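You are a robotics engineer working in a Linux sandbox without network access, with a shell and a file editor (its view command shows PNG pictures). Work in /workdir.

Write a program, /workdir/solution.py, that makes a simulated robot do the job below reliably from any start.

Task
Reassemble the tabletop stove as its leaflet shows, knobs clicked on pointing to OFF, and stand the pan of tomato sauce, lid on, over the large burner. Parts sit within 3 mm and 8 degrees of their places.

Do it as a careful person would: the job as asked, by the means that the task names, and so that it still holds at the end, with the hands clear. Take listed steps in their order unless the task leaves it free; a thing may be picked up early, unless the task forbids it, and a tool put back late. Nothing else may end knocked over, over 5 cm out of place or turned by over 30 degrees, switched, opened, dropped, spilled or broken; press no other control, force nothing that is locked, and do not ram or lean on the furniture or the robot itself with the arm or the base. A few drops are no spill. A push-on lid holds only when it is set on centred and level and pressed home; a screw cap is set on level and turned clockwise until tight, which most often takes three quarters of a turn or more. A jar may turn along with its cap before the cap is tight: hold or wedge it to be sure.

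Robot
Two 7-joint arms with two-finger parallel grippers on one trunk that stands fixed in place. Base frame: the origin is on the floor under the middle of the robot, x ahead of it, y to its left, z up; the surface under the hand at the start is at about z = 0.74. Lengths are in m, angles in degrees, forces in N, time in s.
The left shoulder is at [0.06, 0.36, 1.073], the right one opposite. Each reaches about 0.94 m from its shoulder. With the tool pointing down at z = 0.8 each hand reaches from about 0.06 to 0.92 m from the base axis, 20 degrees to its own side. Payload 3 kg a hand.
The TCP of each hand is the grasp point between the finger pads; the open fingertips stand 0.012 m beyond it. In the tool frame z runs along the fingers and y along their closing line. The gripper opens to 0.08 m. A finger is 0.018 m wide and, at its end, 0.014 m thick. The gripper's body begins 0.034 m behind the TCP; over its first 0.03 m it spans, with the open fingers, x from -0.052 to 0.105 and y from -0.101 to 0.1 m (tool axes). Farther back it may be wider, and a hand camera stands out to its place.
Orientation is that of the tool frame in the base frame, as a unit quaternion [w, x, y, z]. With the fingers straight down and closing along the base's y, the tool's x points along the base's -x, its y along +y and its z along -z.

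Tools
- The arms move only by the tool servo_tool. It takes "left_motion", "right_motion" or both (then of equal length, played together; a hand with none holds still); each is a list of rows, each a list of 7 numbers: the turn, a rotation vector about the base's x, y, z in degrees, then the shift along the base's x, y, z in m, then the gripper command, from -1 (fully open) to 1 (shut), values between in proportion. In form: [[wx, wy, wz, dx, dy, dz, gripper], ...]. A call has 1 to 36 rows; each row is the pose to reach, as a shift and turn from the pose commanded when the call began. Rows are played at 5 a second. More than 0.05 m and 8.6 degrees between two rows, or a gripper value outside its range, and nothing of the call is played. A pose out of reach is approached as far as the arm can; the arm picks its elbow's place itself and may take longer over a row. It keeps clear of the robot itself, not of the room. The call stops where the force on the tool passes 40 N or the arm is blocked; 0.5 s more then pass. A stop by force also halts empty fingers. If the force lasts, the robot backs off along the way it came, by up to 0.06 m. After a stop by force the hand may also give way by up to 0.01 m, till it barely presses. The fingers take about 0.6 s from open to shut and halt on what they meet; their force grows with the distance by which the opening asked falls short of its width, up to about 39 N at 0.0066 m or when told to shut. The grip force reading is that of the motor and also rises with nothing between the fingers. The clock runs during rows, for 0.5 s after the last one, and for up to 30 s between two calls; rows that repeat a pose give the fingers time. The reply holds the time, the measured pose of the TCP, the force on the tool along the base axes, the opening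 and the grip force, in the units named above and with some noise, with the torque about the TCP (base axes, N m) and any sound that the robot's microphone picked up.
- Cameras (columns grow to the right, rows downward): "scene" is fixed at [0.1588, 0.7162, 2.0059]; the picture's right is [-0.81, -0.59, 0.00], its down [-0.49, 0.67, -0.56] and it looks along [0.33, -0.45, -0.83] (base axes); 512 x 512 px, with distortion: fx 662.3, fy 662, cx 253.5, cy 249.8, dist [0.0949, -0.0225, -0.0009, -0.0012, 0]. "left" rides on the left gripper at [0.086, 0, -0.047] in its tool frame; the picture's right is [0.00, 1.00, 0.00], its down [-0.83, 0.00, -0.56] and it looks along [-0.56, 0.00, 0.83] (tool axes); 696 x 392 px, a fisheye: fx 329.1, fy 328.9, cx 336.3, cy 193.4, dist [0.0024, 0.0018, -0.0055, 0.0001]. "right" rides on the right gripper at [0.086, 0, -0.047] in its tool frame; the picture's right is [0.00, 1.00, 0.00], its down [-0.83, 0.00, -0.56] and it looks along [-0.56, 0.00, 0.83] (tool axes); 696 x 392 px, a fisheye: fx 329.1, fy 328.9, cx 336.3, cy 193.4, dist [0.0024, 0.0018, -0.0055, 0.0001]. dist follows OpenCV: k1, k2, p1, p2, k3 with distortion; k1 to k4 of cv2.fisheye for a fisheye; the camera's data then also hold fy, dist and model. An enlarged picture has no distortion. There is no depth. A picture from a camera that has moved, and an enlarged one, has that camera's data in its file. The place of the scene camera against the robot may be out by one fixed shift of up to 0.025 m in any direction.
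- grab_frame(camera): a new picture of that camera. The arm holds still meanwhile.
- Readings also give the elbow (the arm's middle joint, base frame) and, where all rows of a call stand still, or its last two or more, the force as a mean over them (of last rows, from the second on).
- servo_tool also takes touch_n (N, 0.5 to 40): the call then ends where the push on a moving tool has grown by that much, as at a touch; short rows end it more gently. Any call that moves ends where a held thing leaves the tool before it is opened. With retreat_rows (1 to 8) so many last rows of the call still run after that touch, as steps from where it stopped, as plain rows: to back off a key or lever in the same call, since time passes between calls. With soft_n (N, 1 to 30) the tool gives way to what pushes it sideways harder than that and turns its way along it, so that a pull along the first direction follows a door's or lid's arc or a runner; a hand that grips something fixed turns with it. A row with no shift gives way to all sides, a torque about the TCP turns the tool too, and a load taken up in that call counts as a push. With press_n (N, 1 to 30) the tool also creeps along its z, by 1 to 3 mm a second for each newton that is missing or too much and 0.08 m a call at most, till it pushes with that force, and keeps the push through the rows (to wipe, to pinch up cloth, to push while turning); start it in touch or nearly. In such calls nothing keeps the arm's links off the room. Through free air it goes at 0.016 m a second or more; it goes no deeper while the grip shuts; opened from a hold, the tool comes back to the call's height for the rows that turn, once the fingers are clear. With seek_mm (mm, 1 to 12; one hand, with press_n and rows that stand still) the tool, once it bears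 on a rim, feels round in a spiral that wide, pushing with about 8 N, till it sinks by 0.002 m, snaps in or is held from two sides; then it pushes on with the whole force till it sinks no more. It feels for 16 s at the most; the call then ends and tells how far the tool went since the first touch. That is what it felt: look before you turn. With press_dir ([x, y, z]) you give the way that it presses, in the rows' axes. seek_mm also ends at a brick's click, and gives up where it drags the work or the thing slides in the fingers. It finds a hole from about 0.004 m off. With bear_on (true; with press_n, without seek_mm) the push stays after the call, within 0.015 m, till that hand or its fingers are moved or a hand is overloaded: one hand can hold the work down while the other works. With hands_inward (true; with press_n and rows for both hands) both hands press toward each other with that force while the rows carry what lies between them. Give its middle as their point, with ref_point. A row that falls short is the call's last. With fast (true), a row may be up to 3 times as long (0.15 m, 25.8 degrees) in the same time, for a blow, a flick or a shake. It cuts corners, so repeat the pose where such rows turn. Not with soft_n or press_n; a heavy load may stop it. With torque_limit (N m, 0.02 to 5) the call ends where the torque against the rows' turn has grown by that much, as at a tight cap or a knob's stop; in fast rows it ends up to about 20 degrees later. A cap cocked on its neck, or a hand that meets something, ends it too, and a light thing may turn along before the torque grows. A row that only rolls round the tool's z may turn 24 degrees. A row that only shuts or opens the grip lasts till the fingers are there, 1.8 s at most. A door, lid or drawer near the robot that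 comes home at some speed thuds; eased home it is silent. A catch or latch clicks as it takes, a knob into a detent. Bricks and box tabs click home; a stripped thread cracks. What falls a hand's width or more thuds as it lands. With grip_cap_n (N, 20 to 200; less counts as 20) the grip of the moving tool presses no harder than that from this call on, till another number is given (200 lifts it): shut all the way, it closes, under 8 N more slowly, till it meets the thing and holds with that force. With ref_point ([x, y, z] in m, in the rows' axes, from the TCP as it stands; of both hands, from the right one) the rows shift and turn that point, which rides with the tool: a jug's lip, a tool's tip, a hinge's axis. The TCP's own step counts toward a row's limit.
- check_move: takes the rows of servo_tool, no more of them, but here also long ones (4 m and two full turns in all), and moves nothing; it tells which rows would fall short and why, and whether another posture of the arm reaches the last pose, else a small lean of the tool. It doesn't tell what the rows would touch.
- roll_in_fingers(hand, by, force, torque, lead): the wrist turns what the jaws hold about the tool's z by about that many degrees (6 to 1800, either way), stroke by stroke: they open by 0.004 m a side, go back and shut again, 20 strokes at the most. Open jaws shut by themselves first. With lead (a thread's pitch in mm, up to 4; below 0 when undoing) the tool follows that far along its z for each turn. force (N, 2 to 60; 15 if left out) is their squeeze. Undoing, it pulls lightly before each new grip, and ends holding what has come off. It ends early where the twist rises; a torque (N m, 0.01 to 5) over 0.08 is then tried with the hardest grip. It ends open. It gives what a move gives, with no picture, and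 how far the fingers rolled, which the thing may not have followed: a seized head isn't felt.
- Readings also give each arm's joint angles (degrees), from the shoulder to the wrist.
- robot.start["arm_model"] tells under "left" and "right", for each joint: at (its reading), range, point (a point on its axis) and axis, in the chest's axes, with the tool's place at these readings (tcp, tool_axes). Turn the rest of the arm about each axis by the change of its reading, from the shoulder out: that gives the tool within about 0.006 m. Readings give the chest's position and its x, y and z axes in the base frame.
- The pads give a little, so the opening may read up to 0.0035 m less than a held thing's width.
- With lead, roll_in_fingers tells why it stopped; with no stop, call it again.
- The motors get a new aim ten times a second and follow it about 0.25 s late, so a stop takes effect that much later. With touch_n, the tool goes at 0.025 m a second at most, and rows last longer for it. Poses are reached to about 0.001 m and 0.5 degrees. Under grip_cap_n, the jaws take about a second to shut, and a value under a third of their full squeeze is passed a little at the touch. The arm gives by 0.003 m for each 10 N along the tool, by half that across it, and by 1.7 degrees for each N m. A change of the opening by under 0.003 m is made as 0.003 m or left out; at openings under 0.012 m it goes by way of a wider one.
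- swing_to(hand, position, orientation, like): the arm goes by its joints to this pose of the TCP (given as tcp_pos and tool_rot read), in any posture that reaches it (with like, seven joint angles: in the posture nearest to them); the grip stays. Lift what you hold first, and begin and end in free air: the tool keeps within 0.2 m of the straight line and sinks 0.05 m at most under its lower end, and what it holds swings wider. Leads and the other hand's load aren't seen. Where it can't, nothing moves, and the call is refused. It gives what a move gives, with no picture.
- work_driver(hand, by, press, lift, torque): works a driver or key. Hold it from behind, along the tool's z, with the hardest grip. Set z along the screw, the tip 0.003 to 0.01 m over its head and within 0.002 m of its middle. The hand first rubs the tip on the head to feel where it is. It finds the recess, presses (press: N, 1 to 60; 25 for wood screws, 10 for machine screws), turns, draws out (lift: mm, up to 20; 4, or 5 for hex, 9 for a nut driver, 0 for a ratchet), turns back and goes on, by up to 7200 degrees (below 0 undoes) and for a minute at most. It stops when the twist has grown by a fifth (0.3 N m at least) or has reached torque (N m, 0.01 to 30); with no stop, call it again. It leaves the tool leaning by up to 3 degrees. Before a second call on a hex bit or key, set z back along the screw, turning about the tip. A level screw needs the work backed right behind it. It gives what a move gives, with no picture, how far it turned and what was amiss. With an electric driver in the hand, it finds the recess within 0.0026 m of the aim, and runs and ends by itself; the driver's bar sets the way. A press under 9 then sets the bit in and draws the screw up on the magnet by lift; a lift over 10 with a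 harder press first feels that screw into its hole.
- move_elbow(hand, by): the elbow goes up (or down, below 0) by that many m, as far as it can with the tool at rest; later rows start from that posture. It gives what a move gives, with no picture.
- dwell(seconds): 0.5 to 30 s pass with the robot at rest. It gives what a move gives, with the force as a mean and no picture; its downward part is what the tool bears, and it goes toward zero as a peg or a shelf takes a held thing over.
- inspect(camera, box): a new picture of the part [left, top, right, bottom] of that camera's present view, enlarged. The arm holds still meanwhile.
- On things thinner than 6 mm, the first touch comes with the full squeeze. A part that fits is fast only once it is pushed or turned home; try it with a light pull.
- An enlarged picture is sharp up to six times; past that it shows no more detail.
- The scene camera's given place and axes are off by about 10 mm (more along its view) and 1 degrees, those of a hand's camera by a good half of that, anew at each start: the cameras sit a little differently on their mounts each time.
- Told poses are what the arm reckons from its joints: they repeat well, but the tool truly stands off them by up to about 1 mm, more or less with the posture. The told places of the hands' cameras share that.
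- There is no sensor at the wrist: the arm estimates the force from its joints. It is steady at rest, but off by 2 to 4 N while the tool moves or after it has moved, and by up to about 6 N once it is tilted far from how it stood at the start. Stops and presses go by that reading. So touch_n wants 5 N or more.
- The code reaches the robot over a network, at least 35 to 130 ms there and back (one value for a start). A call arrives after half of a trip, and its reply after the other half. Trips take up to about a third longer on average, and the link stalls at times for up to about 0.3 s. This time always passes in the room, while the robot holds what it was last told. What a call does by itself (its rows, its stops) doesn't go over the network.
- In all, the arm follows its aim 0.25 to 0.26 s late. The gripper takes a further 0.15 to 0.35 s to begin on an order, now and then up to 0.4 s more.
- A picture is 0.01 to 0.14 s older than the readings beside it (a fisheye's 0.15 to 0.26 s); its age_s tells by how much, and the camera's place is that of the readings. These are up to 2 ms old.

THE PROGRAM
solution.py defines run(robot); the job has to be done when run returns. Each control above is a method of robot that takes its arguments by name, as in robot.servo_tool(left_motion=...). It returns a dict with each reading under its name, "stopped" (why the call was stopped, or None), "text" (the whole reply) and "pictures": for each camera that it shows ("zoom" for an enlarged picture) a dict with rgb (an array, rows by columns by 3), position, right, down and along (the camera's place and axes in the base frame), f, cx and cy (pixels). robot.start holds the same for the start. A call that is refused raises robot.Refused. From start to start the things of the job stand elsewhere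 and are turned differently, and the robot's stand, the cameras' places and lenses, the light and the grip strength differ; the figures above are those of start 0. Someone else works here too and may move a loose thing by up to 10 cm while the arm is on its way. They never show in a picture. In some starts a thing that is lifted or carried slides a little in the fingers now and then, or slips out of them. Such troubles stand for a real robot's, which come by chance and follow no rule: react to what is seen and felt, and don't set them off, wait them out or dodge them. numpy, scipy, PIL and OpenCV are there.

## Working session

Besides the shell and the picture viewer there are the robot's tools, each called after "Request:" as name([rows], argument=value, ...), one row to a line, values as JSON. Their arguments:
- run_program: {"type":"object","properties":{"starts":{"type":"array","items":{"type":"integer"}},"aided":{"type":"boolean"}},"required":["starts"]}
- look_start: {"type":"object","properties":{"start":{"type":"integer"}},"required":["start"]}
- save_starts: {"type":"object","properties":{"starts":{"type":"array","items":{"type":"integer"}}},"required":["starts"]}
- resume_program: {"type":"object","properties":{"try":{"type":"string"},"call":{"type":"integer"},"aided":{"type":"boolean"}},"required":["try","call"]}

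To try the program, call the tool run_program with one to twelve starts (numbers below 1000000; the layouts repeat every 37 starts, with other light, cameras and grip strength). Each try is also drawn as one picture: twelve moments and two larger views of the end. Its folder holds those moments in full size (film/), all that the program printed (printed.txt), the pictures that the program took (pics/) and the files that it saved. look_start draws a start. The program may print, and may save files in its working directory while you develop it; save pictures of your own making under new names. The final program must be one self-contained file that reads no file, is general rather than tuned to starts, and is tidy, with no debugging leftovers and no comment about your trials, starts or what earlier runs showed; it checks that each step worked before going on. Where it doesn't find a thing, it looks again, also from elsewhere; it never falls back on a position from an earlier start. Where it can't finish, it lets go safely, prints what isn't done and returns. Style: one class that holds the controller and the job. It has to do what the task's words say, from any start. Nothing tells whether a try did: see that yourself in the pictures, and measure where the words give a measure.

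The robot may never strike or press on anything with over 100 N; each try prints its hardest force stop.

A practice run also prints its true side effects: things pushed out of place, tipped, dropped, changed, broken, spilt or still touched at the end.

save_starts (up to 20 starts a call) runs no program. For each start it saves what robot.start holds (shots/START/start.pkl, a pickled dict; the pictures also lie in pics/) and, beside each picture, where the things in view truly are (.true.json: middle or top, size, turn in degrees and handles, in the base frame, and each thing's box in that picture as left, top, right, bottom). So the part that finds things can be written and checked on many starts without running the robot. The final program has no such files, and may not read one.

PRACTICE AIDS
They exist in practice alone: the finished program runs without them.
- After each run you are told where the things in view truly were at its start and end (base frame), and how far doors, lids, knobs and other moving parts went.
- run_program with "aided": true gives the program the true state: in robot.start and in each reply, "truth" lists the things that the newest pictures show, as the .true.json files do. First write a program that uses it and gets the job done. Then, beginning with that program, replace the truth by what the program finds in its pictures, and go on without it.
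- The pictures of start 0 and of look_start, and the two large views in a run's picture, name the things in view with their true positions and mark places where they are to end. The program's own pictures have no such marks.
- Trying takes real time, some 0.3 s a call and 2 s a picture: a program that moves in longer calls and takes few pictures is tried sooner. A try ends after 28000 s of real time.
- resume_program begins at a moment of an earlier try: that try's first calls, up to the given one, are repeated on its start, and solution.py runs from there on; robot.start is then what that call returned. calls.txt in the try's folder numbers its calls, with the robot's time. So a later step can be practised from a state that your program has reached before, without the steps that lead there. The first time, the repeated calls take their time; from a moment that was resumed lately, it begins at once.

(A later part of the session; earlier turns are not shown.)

View /workdir/view/a.png

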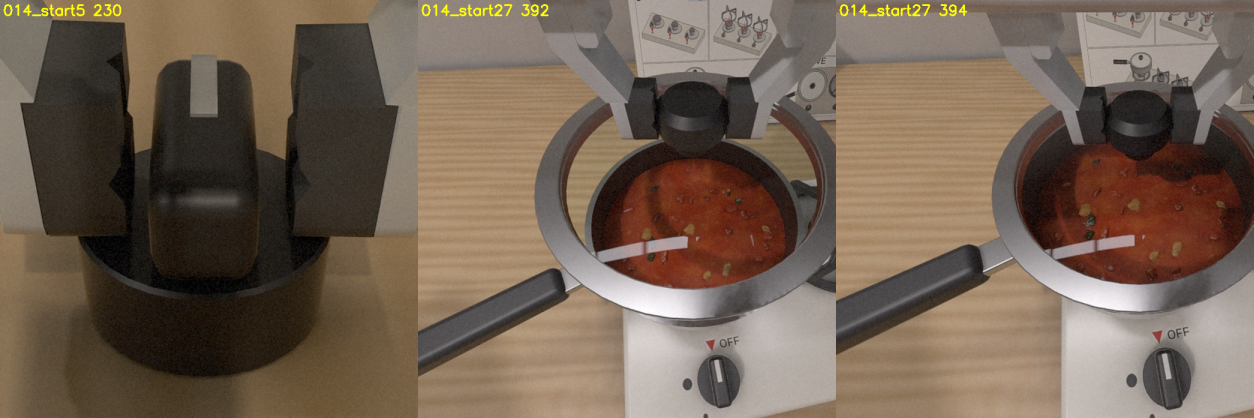

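```bash
cd /workdir && ls -la . src dev && wc -l src/* && cat dev/build.sh dev/logwrap.py && cat src/a_geometry.py
```

```text
.:
total 108
drwxr-xr-x 10 agent agent  4096 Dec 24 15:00 .
drwxr-xr-x 22 root  root   4096 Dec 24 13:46 ..
drwxr-xr-x  4 agent agent  4096 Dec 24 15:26 bak
drwxr-xr-x  2 agent agent  4096 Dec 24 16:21 dev
drwxr-xr-x  2 agent agent  4096 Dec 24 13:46 pics
drwxr-xr-x 28 agent agent  4096 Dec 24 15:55 runs
drwxr-xr-x 39 agent agent  4096 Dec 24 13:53 shots
-rw-r--r--  1 agent agent 68150 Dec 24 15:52 solution.py
drwxr-xr-x  2 agent agent  4096 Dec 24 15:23 src
drwxr-xr-x  3 agent agent  4096 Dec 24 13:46 start0
drwxr-xr-x  2 agent agent  4096 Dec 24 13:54 view

dev:
total 196
drwxr-xr-x  2 agent agent 4096 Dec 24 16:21 .
drwxr-xr-x 10 agent agent 4096 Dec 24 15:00 ..
-rw-r--r--  1 agent agent 2694 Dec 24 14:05 ba.py
-rw-r--r--  1 agent agent 3744 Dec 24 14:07 base.py
-rwxr-xr-x  1 agent agent  241 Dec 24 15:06 build.sh
-rw-r--r--  1 agent agent  447 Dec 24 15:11 calls.py
-rw-r--r--  1 agent agent 1701 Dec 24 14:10 cam.py
-rw-r--r--  1 agent agent  817 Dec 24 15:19 cmd.py
-rw-r--r--  1 agent agent 1007 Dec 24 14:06 conv.py
-rw-r--r--  1 agent agent 2433 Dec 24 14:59 feet.pkl
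-rw-r--r--  1 agent agent 1877 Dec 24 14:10 geo1.py
-rw-r--r--  1 agent agent 1929 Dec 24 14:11 geo2.py
-rw-r--r--  1 agent agent 1481 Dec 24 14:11 geo3.py
-rw-r--r--  1 agent agent 1405 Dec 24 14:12 geo4.py
-rw-r--r--  1 agent agent 1254 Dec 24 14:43 lib.py
-rw-r--r--  1 agent agent 1229 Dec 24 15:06 logwrap.py
-rw-r--r--  1 agent agent  949 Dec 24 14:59 mk_clut.py
-rw-r--r--  1 agent agent  716 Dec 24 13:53 mont.py
-rw-r--r--  1 agent agent  278 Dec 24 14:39 mount1_left.pkl
-rw-r--r--  1 agent agent  278 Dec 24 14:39 mount1_right.pkl
-rw-r--r--  1 agent agent  278 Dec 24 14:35 mountref1_left.pkl
-rw-r--r--  1 agent agent  278 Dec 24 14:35 mountref1_right.pkl
-rw-r--r--  1 agent agent  404 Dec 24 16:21 pic.py
-rw-r--r--  1 agent agent 1607 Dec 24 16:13 replay.py
-rw-r--r--  1 agent agent 5273 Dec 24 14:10 shape.py
-rw-r--r--  1 agent agent 1303 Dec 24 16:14 stats.py
-rw-r--r--  1 agent agent 1250 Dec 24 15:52 sum.py
-rw-r--r--  1 agent agent 1795 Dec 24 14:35 t_ba.py
-rw-r--r--  1 agent agent  977 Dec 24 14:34 t_cal.py
-rw-r--r--  1 agent agent  949 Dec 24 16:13 t_cal2.py
-rw-r--r--  1 agent agent  676 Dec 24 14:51 t_clut.py
-rw-r--r--  1 agent agent  836 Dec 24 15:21 t_counter.py
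-rw-r--r--  1 agent agent 1426 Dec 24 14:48 t_find.py
-rw-r--r--  1 agent agent 2452 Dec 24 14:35 t_fit.py
-rw-r--r--  1 agent agent 1329 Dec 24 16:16 t_hold.py
-rw-r--r--  1 agent agent  583 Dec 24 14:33 t_ik.py
-rw-r--r--  1 agent agent 1266 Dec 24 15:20 t_pan.py
-rw-r--r--  1 agent agent 1623 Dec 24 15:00 t_plan.py
-rw-r--r--  1 agent agent 1260 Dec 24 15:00 t_plan2.py
-rw-r--r--  1 agent agent 5930 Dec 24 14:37 t_shape.py
-rw-r--r--  1 agent agent 4009 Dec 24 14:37 t_shape2.py
-rw-r--r--  1 agent agent  455 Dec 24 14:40 t_stove.py
-rw-r--r--  1 agent agent 1089 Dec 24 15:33 t_swing.py
-rw-r--r--  1 agent agent  402 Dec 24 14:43 t_view.py
-rw-r--r--  1 agent agent  651 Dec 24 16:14 t_views.py
-rw-r--r--  1 agent agent  643 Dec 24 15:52 trace.py
-rw-r--r--  1 agent agent  240 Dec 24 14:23 truth.py

src:
total 80
drwxr-xr-x  2 agent agent  4096 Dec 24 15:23 .
drwxr-xr-x 10 agent agent  4096 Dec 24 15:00 ..
-rw-r--r--  1 agent agent 12276 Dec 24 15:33 a_geometry.py
-rw-r--r--  1 agent agent 10232 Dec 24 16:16 b_vision.py
-rw-r--r--  1 agent agent  3613 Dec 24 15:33 c_room.py
-rw-r--r--  1 agent agent  7054 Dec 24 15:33 d_find.py
-rw-r--r--  1 agent agent  6505 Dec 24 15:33 e_plan.py
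-rw-r--r--  1 agent agent 28350 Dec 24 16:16 f_job.py
  264 src/a_geometry.py
  186 src/b_vision.py
   74 src/c_room.py
  123 src/d_find.py
  121 src/e_plan.py
  536 src/f_job.py
 1304 total
#!/bin/bash
cd /workdir
if [ "$1" = clean ]; then cat src/[a-z]_*.py | grep -v '# dbg$' > solution.py; else cat src/[a-z]_*.py dev/logwrap.py > solution.py; fi
python3 -c "import ast;ast.parse(open('solution.py').read())"; wc -l solution.py


# ---- development only: log of the calls
_run = run
np.set_printoptions(suppress=True, precision=3, linewidth=200, legacy="1.25")
def show(p): return np.r_[p[:3,3]*1000,np.degrees(np.arctan2(p[1,0],p[0,0])),tilt_of(p)].round(1)
_calls = []
def log(*a):
    with open("dbg.txt", "a") as f: print(f"[{len(_calls)}]", *a, file=f)
def run(robot):
    import pickle, traceback
    log = _calls
    class Logged:
        start = robot.start
        Refused = robot.Refused
        def __getattr__(self, name):
            def call(**kw):
                try:
                    r = getattr(robot, name)(**kw)
                except robot.Refused as e:
                    log.append((name, kw, {"refused": str(e)})); raise
                s = dict(r)
                s["pictures"] = {c: {k: v for k, v in p.items() if k != "rgb"} for c, p in r.get("pictures", {}).items()}
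                log.append((name, kw, s))
                return r
            return call
    try:
        _run(Logged())
    except Exception:
        import traceback
        with open('dbg.txt','a') as f: traceback.print_exc(file=f)
        print(traceback.format_exc()[-300:])
    finally:
        pickle.dump((robot.start, log), open("log.pkl", "wb"))
"""Reassemble the tabletop stove as its leaflet shows and stand the lidded pan over the large burner.

Every part is found and measured with the hand cameras, by fitting the outline of its shape to
the pictures. Poses are 4 x 4 matrices in the base frame; lengths are in m, angles in degrees.
A hand's frame sits at its TCP, with z toward the wrist, y along the closing line and the camera
on its -x side. A stance is a hand's pose as (x, y, z, yaw, pitch).
"""
from itertools import pairwise, product
from types import SimpleNamespace as Record

import cv2
import numpy as np
from numpy.linalg import inv, norm
from scipy.optimize import least_squares, linear_sum_assignment
from scipy.spatial.transform import Rotation

MM = 0.001
TABLE = 0.74
HANDS = ("left", "right")


# ---------------------------------------------------------------- poses

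def frame(x=0.0, y=0.0, z=0.0, yaw=0.0, pitch=0.0):
    """The pose, or array of poses, turned by yaw about z and then by pitch about its own y."""
    x, y, z, yaw, pitch = np.broadcast_arrays(x, y, z, np.radians(yaw), np.radians(pitch))
    c, s, cp, sp, zero = np.cos(yaw), np.sin(yaw), np.cos(pitch), np.sin(pitch), np.zeros(x.shape)
    rows = [c * cp, -s, c * sp, x, s * cp, c, s * sp, y, -sp, zero, cp, z, zero, zero, zero, zero + 1]
    return np.stack(rows, -1).reshape(x.shape + (4, 4))


def stance_of(pose):
    yaw = np.arctan2(-pose[..., 0, 1], pose[..., 1, 1])
    pitch = np.arctan2(-pose[..., 2, 0], pose[..., 2, 2])
    return np.concatenate([pose[..., :3, 3], np.degrees(np.stack([yaw, pitch], -1))], -1)


def frame_of(stance):
    return frame(*np.moveaxis(stance, -1, 0))


def twisted(twist):
    """The pose given by a shift and a rotation vector (radians)."""
    pose = frame(*twist[:3])
    pose[:3, :3] = Rotation.from_rotvec(twist[3:]).as_matrix()
    return pose


def twist_of(pose):
    return np.r_[pose[:3, 3], Rotation.from_matrix(pose[:3, :3]).as_rotvec()]


def apply(pose, points):
    """The points as placed by a pose, or by each of an array of poses."""
    shift = pose[:3, 3] if pose.ndim == 2 else pose[..., None, :3, 3]
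    return points @ np.swapaxes(pose[..., :3, :3], -1, -2) + shift


def unit(vectors):
    return vectors / (norm(vectors, axis=-1, keepdims=True) + 1e-12)


def wrap(angle, period=360):
    return (angle + period / 2) % period - period / 2


def ramp(values, low, high):
    return np.clip((values - low) / (high - low), 0, 1)


def tilt_of(pose):
    return np.degrees(np.arccos(np.clip(pose[2, 2], -1, 1)))


# ---------------------------------------------------------------- shapes (their measures in mm)

def ring(radius, z, bore=0.0, top=None, at=(0, 0), marked=False):
    """An upright cylinder, cone or tube. The edges of a marked solid show inside the outline too."""
    return Record(radius=radius * MM, top=(top or radius) * MM, bore=bore * MM, z=np.multiply(z, MM),
                  pose=frame(at[0] * MM, at[1] * MM), marked=marked)


def bar(x, y, z, turn=0.0, marked=False):
    return Record(radius=None, x=np.multiply(x, MM), y=np.multiply(y, MM), z=np.multiply(z, MM),
                  pose=frame(yaw=turn), marked=marked)


def both_sides(x, y, z, **options):
    return [bar(x, y, z, **options), bar(x, (-y[1], -y[0]), z, **options)]


def placed(solids, pose):
    return [Record(**{**vars(solid), "pose": pose @ solid.pose}) for solid in solids]


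def crown_shape(r):
    return [ring(r, (0, 14), bore=7.7, marked=True), ring(r - 6.9, (14, 18.6), bore=7.7, top=r - 7.8, marked=True),
            *both_sides((-r - 8.7, 1 - r), (3.3, 6.1), (0, 5.3), marked=True)]


def burner_shape(r, y):
    return [ring(52.4, (1.6, 1.6), at=(BURNER_X, y), marked=True),
            ring(r - 2.05, (4.1, 15.1), bore=7.4, at=(BURNER_X, y), marked=True),
            ring(2.25, (3.7, 27.5), at=(BURNER_X - r - 5.5, y), marked=True)]


def spindle_shape(y):
    return [ring(7, (1.6, 1.6), at=(SPINDLE_X, y), marked=True), ring(2.92, (1.6, 13), at=(SPINDLE_X, y), marked=True),
            ring(3.85, (0, 0), at=(-74.1, y + 23.9), marked=True), ring(1.7, (0, 0), at=(-95.85, y + 13.5), marked=True)]


def hand_shape(gap):
    half = gap / MM / 2
    return [*both_sides((-9, 9), (half, half + 14), (-12, 0)), *both_sides((-10, 10), (half, half + 19), (0, 14)),
            *both_sides((-11, 11), (half, half + 27), (14, 34)),
            bar((-22, 22), (-102, 102), (34, 70)), bar((-30, 30), (-102, 102), (70, 110)),
            bar((30, 53), (-20, 20), (46, 88)), ring(21, (47, 92), at=(-97, 0)), ring(48, (110, 250))]


# The stove's frame lies in the middle of its top, with x toward its rear.
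STOVE_HEIGHT = 50 * MM
BURNER_X, SPINDLE_X = 28, -74
SIZES = {"large": (30, 145), "medium": (25, 0), "small": (20, -145)}  # radius of the crown, y of the burner
BURNERS = {size: burner_shape(r, y) for size, (r, y) in SIZES.items()}
SPINDLES = {size: spindle_shape(y) for size, (r, y) in SIZES.items()}
FITTINGS = [solid for size in SIZES for solid in BURNERS[size] + SPINDLES[size]]
STOVE = [bar((-105, 105), (-220, 220), (-50, 0))] + FITTINGS

# A part's frame lies in the middle of its underside.
SHAPES = {
    "stove": STOVE,
    "tube": [ring(6.95, (0.1, 29.2), bore=4.4, marked=True)],
    **{f"{size} crown": crown_shape(r) for size, (r, _) in SIZES.items()},
    **{f"{size} cap": [ring(r - 0.17, (0, 8.5))] for size, (r, _) in SIZES.items()},
    "knob": [ring(15.9, (0, 12.15)), bar((-14.25, 14.25), (-5.5, 5.5), (12.15, 23.5)),
             bar((0, 13.1), (-1.6, 1.6), (25, 25), marked=True)],
    "stand": [ring(60.35, (0, 6.9), bore=53.7)] + [
        bar(x, (-2.8, 2.8), z, turn) for turn in (45, 135, 225, 315)
        for x, z in (((54.6, 61), (6.9, 47)), ((18.4, 57.4), (44.4, 51)))],
    "pan": [ring(70.95, (21.4, 44.5), bore=66.7, marked=True), ring(68, (0, 21.4), top=70.95),
            bar((71, 91.5), (-8, 8), (35, 36.5)), bar((91.5, 178.7), (-9, 9), (28, 41))],
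    "lid": [ring(71.55, (4.2, 8.1), bore=62.2), ring(13.75, (25.2, 36.8))],
}


def edges(solids, eye=None, spacing=2 * MM):
    """Points along the edges of the solids, their tangents, and whether they are marked."""
    points, tangents, marked = [], [], []
    for solid in solids:
        lines, circles = [], []
        if solid.radius:
            circles = [(solid.radius, solid.z[0]), (solid.top, solid.z[1])]
            circles += [(solid.bore, z) for z in solid.z if solid.bore]
            if eye is not None:
                x, y, _ = apply(inv(solid.pose), eye)
                spread = np.arccos(min(1, solid.radius / np.hypot(x, y)))
                for angle in np.arctan2(y, x) + np.array([-spread, spread]):
                    lines.append([(r * np.cos(angle), r * np.sin(angle), z) for r, z in circles[:2]])
        else:
            lines += [[(x, y, z) for x in solid.x] for y in solid.y for z in solid.z]
            lines += [[(x, y, z) for y in solid.y] for x in solid.x for z in solid.z]
            lines += [[(x, y, z) for z in solid.z] for x in solid.x for y in solid.y]
        own = []
        for r, z in dict.fromkeys(circles):
            angle = np.linspace(0, 2 * np.pi, int(np.clip(2 * np.pi * r / spacing, 20, 96)), endpoint=False)
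            c, s = np.cos(angle), np.sin(angle)
            own.append(np.c_[r * c, r * s, z + 0 * c, -s, c, 0 * c])
        for start, end in np.array(lines):
            count = min(int(norm(end - start) / spacing + 0.5), 24)
            steps = (np.arange(count)[:, None] + 0.5) / max(count, 1)
            own.append(np.c_[start + steps * (end - start), np.tile(unit(end - start), (count, 1))])
        own = np.vstack(own)
        points.append(apply(solid.pose, own[:, :3]))
        tangents.append(own[:, 3:] @ solid.pose[:3, :3].T)
        marked.append(np.full(len(own), solid.marked))
    return np.vstack(points), np.vstack(tangents), np.concatenate(marked)


def first_hit(solids, eye, points):
    """How far the rays from the eye through the points run before they meet a solid."""
    def slab(start, way, limits):
        return np.sort([(limits[0] - start) / way, (limits[1] - start) / way], 0)

    def disc(start, way, radius):
        a, b = (way[:, :2] ** 2).sum(1), way[:, :2] @ start[:2]
        square = b * b - a * (start[:2] @ start[:2] - radius ** 2)
        root = np.sqrt(np.maximum(square, 0))
        return np.where(square > 0, [(-b - root) / a, (root - b) / a], [[np.inf], [-np.inf]])

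    rays, nearest = unit(points - eye), np.full(len(points), np.inf)
    for solid in solids:
        start, way = (eye - solid.pose[:3, 3]) @ solid.pose[:3, :3], rays @ solid.pose[:3, :3] + 1e-12
        spans = [slab(start[2], way[:, 2], solid.z)]
        if solid.radius:
            spans.append(disc(start, way, min(solid.radius, solid.top)))
        else:
            spans += [slab(start[0], way[:, 0], solid.x), slab(start[1], way[:, 1], solid.y)]
        enter, leave = np.max(spans, 0)[0], np.min(spans, 0)[1]
        if solid.radius and solid.bore:
            into, out = disc(start, way, solid.bore)
            enter = np.where((into < enter) & (enter < out), out, enter)
        nearest = np.minimum(nearest, np.where((0 < enter) & (enter <= leave), enter, np.inf))
    return nearest


def skin(solids, spacing):
    """Points that cover the undersides and flanks of the solids."""
    points = []
    for solid in solids:
        limits = [(-solid.radius, solid.radius)] * 2 if solid.radius else [solid.x, solid.y]
        step = spacing * (1 + solid.z[0] / 0.04) if solid.z[0] > 0 else spacing
        axes = [np.linspace(low, high, int((high - low) / step) + 2) for low, high in [*limits, solid.z]]
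        grid = np.stack(np.meshgrid(*axes, indexing="ij"), -1)
        outer = np.ones(grid.shape[:3], bool)
        outer[1:-1, 1:-1, 1:] = False
        own = grid[outer]
        if solid.radius:
            own[:, :2] = unit(own[:, :2]) * abs(own[:, :2]).max(1, keepdims=True)
        points.append(apply(solid.pose, own))
    return np.vstack(points)


# ---------------------------------------------------------------- the arms

SHOULDERS = {"left": np.array([0.06, 0.36, 1.073]), "right": np.array([0.06, -0.36, 1.073])}
WRIST_TURN = {"left": (-209, 119), "right": (-119, 209)}  # of the hand's yaw against the forearm
UPPER_ARM, FOREARM, FOREARM_BEND = 0.3266, 0.3928, np.radians(12)


def posture(hand, poses):
    """How the arm takes these poses with its elbow up.

    Gives the hand's yaw counted the way the wrist turns, the places of wrist and elbow, and the
    slack: the least distance from a limit of the arm, in steps of 10 mm or 8 degrees.
    """
    shoulder, up, stance = SHOULDERS[hand], poses[..., :3, 2], stance_of(poses)
    flange = poses[..., :3, 3] + 0.207 * up
    offset = unit((flange - shoulder) * [1, 1, 0])
    upright = abs(stance[..., 4]) < 3
    for _ in range(6):
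        wrist = flange - 0.088 * offset - shoulder
        reach, level = norm(wrist, axis=-1), unit(wrist * [1, 1, 0])
        bend = np.arccos(np.clip((reach ** 2 + FOREARM ** 2 - UPPER_ARM ** 2) / (2 * reach * FOREARM), -1, 1))
        slope = (np.arcsin(wrist[..., 2] / reach) - bend)[..., None]
        forearm = level * np.cos(slope - FOREARM_BEND) + np.sin(slope - FOREARM_BEND) * [0, 0, 1]
        along = (forearm * up).sum(-1)
        offset = np.where(upright[..., None], level, unit(forearm - along[..., None] * up))
    elbow = shoulder + wrist - FOREARM * (level * np.cos(slope) + np.sin(slope) * [0, 0, 1])
    low, high = WRIST_TURN[hand]
    middle = (low + high) / 2
    turn = -np.degrees(np.arctan2((offset * poses[..., :3, 1]).sum(-1), (offset * poses[..., :3, 0]).sum(-1)))
    turn = middle + wrap(turn - middle)
    heading = np.degrees(np.arctan2(level[..., 1], level[..., 0])) + turn
    kink = np.where(upright, 90, np.degrees(np.arccos(np.clip(-along, -1, 1))))
    outward = np.where((offset * level).sum(-1) > 0.2, np.inf, -1)
    slack = np.min([(0.716 - reach) / 0.01, (reach - 0.235) / 0.01, (high - 4 - turn) / 8, (turn - low - 4) / 8,
                    (kink - 22) / 8, outward], 0)
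    return Record(yaw=heading + wrap(stance[..., 3] - heading), wrist=shoulder + wrist, elbow=elbow, slack=slack)


def stance_for(hand, pose):
    stance = stance_of(pose)
    stance[..., 3] = posture(hand, pose).yaw
    return stance
```

```bash
cd /workdir && cat src/b_vision.py
```

```text
# ---------------------------------------------------------------- seeing

MOUNT = frame(-0.086, 0, 0.047, 0, 55.8) @ np.array([[0, 0, 1, 0], [1, 0, 0, 0], [0, 1, 0, 0], [0, 0, 0, 1.0]])
RESTING = (5 * MM, 5 * MM, 1 * MM, 0.1, 0.1, 20)  # how far a pose may be off: x, y, z and the turns about them
IN_HAND = (1 * MM, 0.7 * MM, 1.5 * MM, 1.5, 4, 4)


def view_of(picture, hand_pose, mount, gap):
    """A hand camera's picture, as logarithms of brightness and colour, with what it takes to measure in it."""
    rgb = picture["rgb"].astype(np.float32)
    red, green, blue = np.moveaxis(np.log(rgb + 0.12 * rgb.mean() + 2), -1, 0)
    fisheye = picture.get("model") == "fisheye"
    return Record(image=np.dstack([(red + green + blue) / 3, 1.2 * (red - blue), 1.2 * (red - green)]), rgb=picture["rgb"],
                  focal=np.array([picture["f"], picture.get("fy", picture["f"])]),
                  centre=np.array([picture["cx"], picture["cy"]]) - ((0.55, 0.8) if fisheye else 0.5),
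                  lens=np.array(picture["dist"][:4]) if fisheye else None,
                  hand=hand_pose, camera=hand_pose @ mount, fingers=hand_shape(gap)[:6], blurred={})


def project(view, points):
    local = (points - view.camera[:3, 3]) @ view.camera[:3, :3]
    if view.lens is None:
        return local[..., :2] / np.maximum(local[..., 2:], 1e-3) * view.focal + view.centre
    off_axis = norm(local[..., :2], axis=-1, keepdims=True) + 1e-9
    angle = np.minimum(np.arctan2(off_axis, local[..., 2:]), 1.5)
    angle = angle * np.polyval([*view.lens[::-1], 1], angle ** 2)
    return local[..., :2] / off_axis * angle * view.focal + view.centre


def in_picture(view, pixels):
    height, width = view.image.shape[:2]
    inside = ((pixels > 3) & (pixels < (width - 4, height - 4))).all(-1)
    return inside if view.lens is None else inside & (norm(pixels - view.centre, axis=-1) < 0.47 * width)


def pixel_size(view, point):
    return norm(point - view.camera[:3, 3]) / view.focal[0]


def sample(view, points, blur=0.0):
    """The picture's values at a two-way array of points, blurred over that many pixels."""
    level = int(round(2 * np.log2(max(blur, 0.7))))
    if level not in view.blurred:
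        view.blurred[level] = cv2.GaussianBlur(view.image, (0, 0), 2 ** (level / 2))
    pixels = project(view, points).astype(np.float32)
    return cv2.remap(view.blurred[level], pixels[..., 0], pixels[..., 1], cv2.INTER_LINEAR,
                     borderMode=cv2.BORDER_REPLICATE)


def outline(view, solids, pose, others=()):
    """The points of a shape's edges that the view should show, and the direction across the edge at each."""
    camera = view.camera[:3, 3]
    eye = apply(inv(pose), camera)
    points, tangents, marked = edges(solids, eye)
    across = unit(np.cross(tangents, points - eye))
    beside = first_hit(solids, eye, np.vstack([points, points + 0.4 * MM * across, points - 0.4 * MM * across]))
    straight, left, right = beside.reshape(3, -1)
    keep = (straight > norm(points - eye, axis=1) - 0.4 * MM) & (marked | np.isinf(left) | np.isinf(right))
    points, across = apply(pose, points[keep]), across[keep] @ pose[:3, :3].T
    keep = in_picture(view, project(view, points))
    for other, other_pose in [(view.fingers, view.hand), *others]:
        if keep.any():
            both = np.vstack([points[keep] + 0.8 * MM * across[keep], points[keep] - 0.8 * MM * across[keep]])
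            hit = first_hit(other, apply(inv(other_pose), camera), apply(inv(other_pose), both))
            keep[keep] = (hit > norm(both - camera, axis=1) - 2 * MM).reshape(2, -1).all(0)
    return points[keep], across[keep]


def contrast(view, points, across, step):
    """From 0 to 1, how clear an edge the picture has at these points."""
    step = max(step, pixel_size(view, points.reshape(-1, 3).mean(0)))
    blur = 0.5 * step / pixel_size(view, points.reshape(-1, 3).mean(0))
    change = norm(sample(view, points + step * across, blur) - sample(view, points - step * across, blur), axis=-1)
    return change ** 2 / (change ** 2 + 0.25 ** 2)


def best_shift(views, solids, pose, reach, others=(), axes=np.eye(3)[:2]):
    """The pose, slid along two axes by up to reach to where its outline meets most edges."""
    steps = np.linspace(-reach, reach, 25)
    shifts = np.stack(np.meshgrid(steps, steps), -1).reshape(-1, 1, 2) @ axes
    score = -norm(shifts[:, 0], axis=1) / reach * 0.01
    for view in views:
        points, across = outline(view, solids, pose, others)
        every = len(points) // 200 + 1
        if len(points):
            score += contrast(view, points[::every] + shifts, across[::every], reach / 12).mean(1)
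    return frame(*shifts[score.argmax(), 0]) @ pose


def best_turn(views, solids, pose, turns, others=()):
    """The pose, turned by that of the angles at which its outline meets most edges."""
    def score(turn):
        total = 0
        for view in views:
            points, across = outline(view, solids, pose @ frame(yaw=turn), others)
            if len(points):
                total += (contrast(view, points[None], across, 0.8 * MM) - 0.3).sum()
        return total
    return pose @ frame(yaw=max(turns, key=score))


def edge_offsets(view, points, across, reach):
    """How far across from each point the picture's edge lies, and from 0 to 1 how clear it is."""
    pixel = pixel_size(view, points.mean(0))
    step = max(reach / 12, 0.7 * pixel)
    count = max(int(round(reach / step)), 4)
    offsets = np.arange(-count - 1, count + 2) * step
    profile = sample(view, points[:, None] + offsets[:, None] * across[:, None], 0.8 * step / pixel)
    slope = norm(profile[:, 2:] - profile[:, :-2], axis=-1)
    offsets, rows = offsets[1:-1], np.arange(len(points))
    peaks = np.pad((slope[:, 1:-1] >= slope[:, :-2]) & (slope[:, 1:-1] > slope[:, 2:]), ((0, 0), (1, 1)))
    best = (peaks * np.sqrt(slope) * np.exp(-0.8 * (offsets / offsets[-1]) ** 2))[:, 1:-1].argmax(1) + 1
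    before, peak, after = (slope[rows, best + i] for i in (-1, 0, 1))
    fine = np.clip(0.5 * (after - before) / np.maximum(2 * peak - before - after, 1e-6), -0.5, 0.5)
    return offsets[best] + fine * step, peaks[rows, best] * peak ** 2 / (peak ** 2 + 0.06 ** 2)


def fit(views, solids, pose, spread=RESTING, others=(), reaches=(2.5, 1.5, 1.0, 0.7, 0.5), pivot=None):
    """Settle a shape's outline onto the edges in the views.

    The spread tells how far the pose may be off, along and about the axes of the pivot (the shape's
    own frame if there is none). Gives the pose, the share of the outline that was found, the number
    of points looked for, and the information that the pictures hold about the pose.
    """
    pivot = pose if pivot is None else pivot
    prior = np.diag(np.r_[spread[:3], np.radians(spread[3:])] ** -2)
    shape_in_pivot, twist = inv(pivot) @ pose, np.zeros(6)
    for reach in np.multiply(reaches, MM):
        rows, offsets, clear, noise = [np.zeros((0, 6))], [[]], [[]], [[]]
        moved = pivot @ twisted(twist)
        for view in views:
            points, across = outline(view, solids, moved @ shape_in_pivot, others)
            if len(points):
                offset, strength = edge_offsets(view, points, across, reach)
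                way = across @ moved[:3, :3]
                rows.append(np.c_[way, np.cross(apply(inv(moved), points), way)])
                offsets.append(offset)
                clear.append(strength)
                noise.append(np.full(len(points), max(0.2 * reach, 0.6 * pixel_size(view, points.mean(0)))))
        rows, offsets, clear, noise = (np.concatenate(part) for part in (rows, offsets, clear, noise))
        change = np.zeros(6)
        for scale in (3, 2, 1, 1, 1):
            miss = (offsets - rows @ change) / noise
            weighted = rows.T * clear / (1 + (miss / scale) ** 2) / noise ** 2 / 8
            information = weighted @ rows
            change = np.linalg.solve(information + prior, weighted @ offsets - prior @ twist)
        twist += change
    found = (clear * np.exp(-(miss / 3) ** 2)).sum() / max(len(clear), 1)
    return Record(pose=pivot @ twisted(twist) @ shape_in_pivot, found=found, points=len(clear), information=information)


def fit_held(view, solids, hold):
    """Fit a part between the fingers, where it may have slid or swivelled since it was last seen."""
    best = fit([view], solids, view.hand @ hold, IN_HAND, pivot=view.hand)
    to_beat = best.found + 0.04
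    for swivel in range(-18, 19, 6):
        guess = best_shift([view], solids, view.hand @ frame(z=-2 * MM, pitch=swivel) @ hold, 8 * MM, axes=view.hand[:3, :3].T[::2])
        other = fit([view], solids, guess, np.multiply(IN_HAND, (2, 1, 2, 1, 1, 1)), pivot=view.hand)
        if other.found > to_beat and other.points > 0.8 * best.points:
            best, to_beat = other, other.found
    return best


def fit_stove(view, guess):
    """Fit the stove in the view of a camera whose place on its mount is not known well yet."""
    guesses = [best_shift([view], FITTINGS, frame(z=height * MM) @ guess, 0.03) for height in range(-18, 19, 6)]
    fits = [fit([view], FITTINGS, pose, (0.01, 0.01, 0.01, 1, 1, 3), reaches=(5, 4, 3, 2.5, 1.5, 1, 0.7, 0.5)) for pose in guesses]
    return max(fits, key=lambda one: one.found)


def calibrate(views, fits):
    """The correction to a camera's mount that makes all views agree on where the stove is, and that pose."""
    play = np.diag(np.r_[[0.25 * MM] * 3, [np.radians(0.06)] * 3] ** 2)
    weights = [np.linalg.cholesky(inv(inv(one.information + np.eye(6)) + play)).T for one in fits]

    def misfit(x):
        correction, stove = twisted(x[:6]), fits[0].pose @ twisted(x[6:])
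        seen = [view.camera @ correction @ inv(view.camera) @ one.pose for view, one in zip(views, fits)]
        errors = [weight @ twist_of(inv(stove) @ pose) for weight, pose in zip(weights, seen)]
        level = np.r_[(stove[2, 3] - TABLE - STOVE_HEIGHT) / MM, stove[2, :2] / 0.002]
        return np.concatenate([*errors, level, x[:6] / 0.02])

    result = least_squares(misfit, np.zeros(12), loss="soft_l1", f_scale=2.0, x_scale=1e-3)
    return twisted(result.x[:6]), fits[0].pose @ twisted(result.x[6:]), np.sqrt(np.mean(result.fun ** 2))
```

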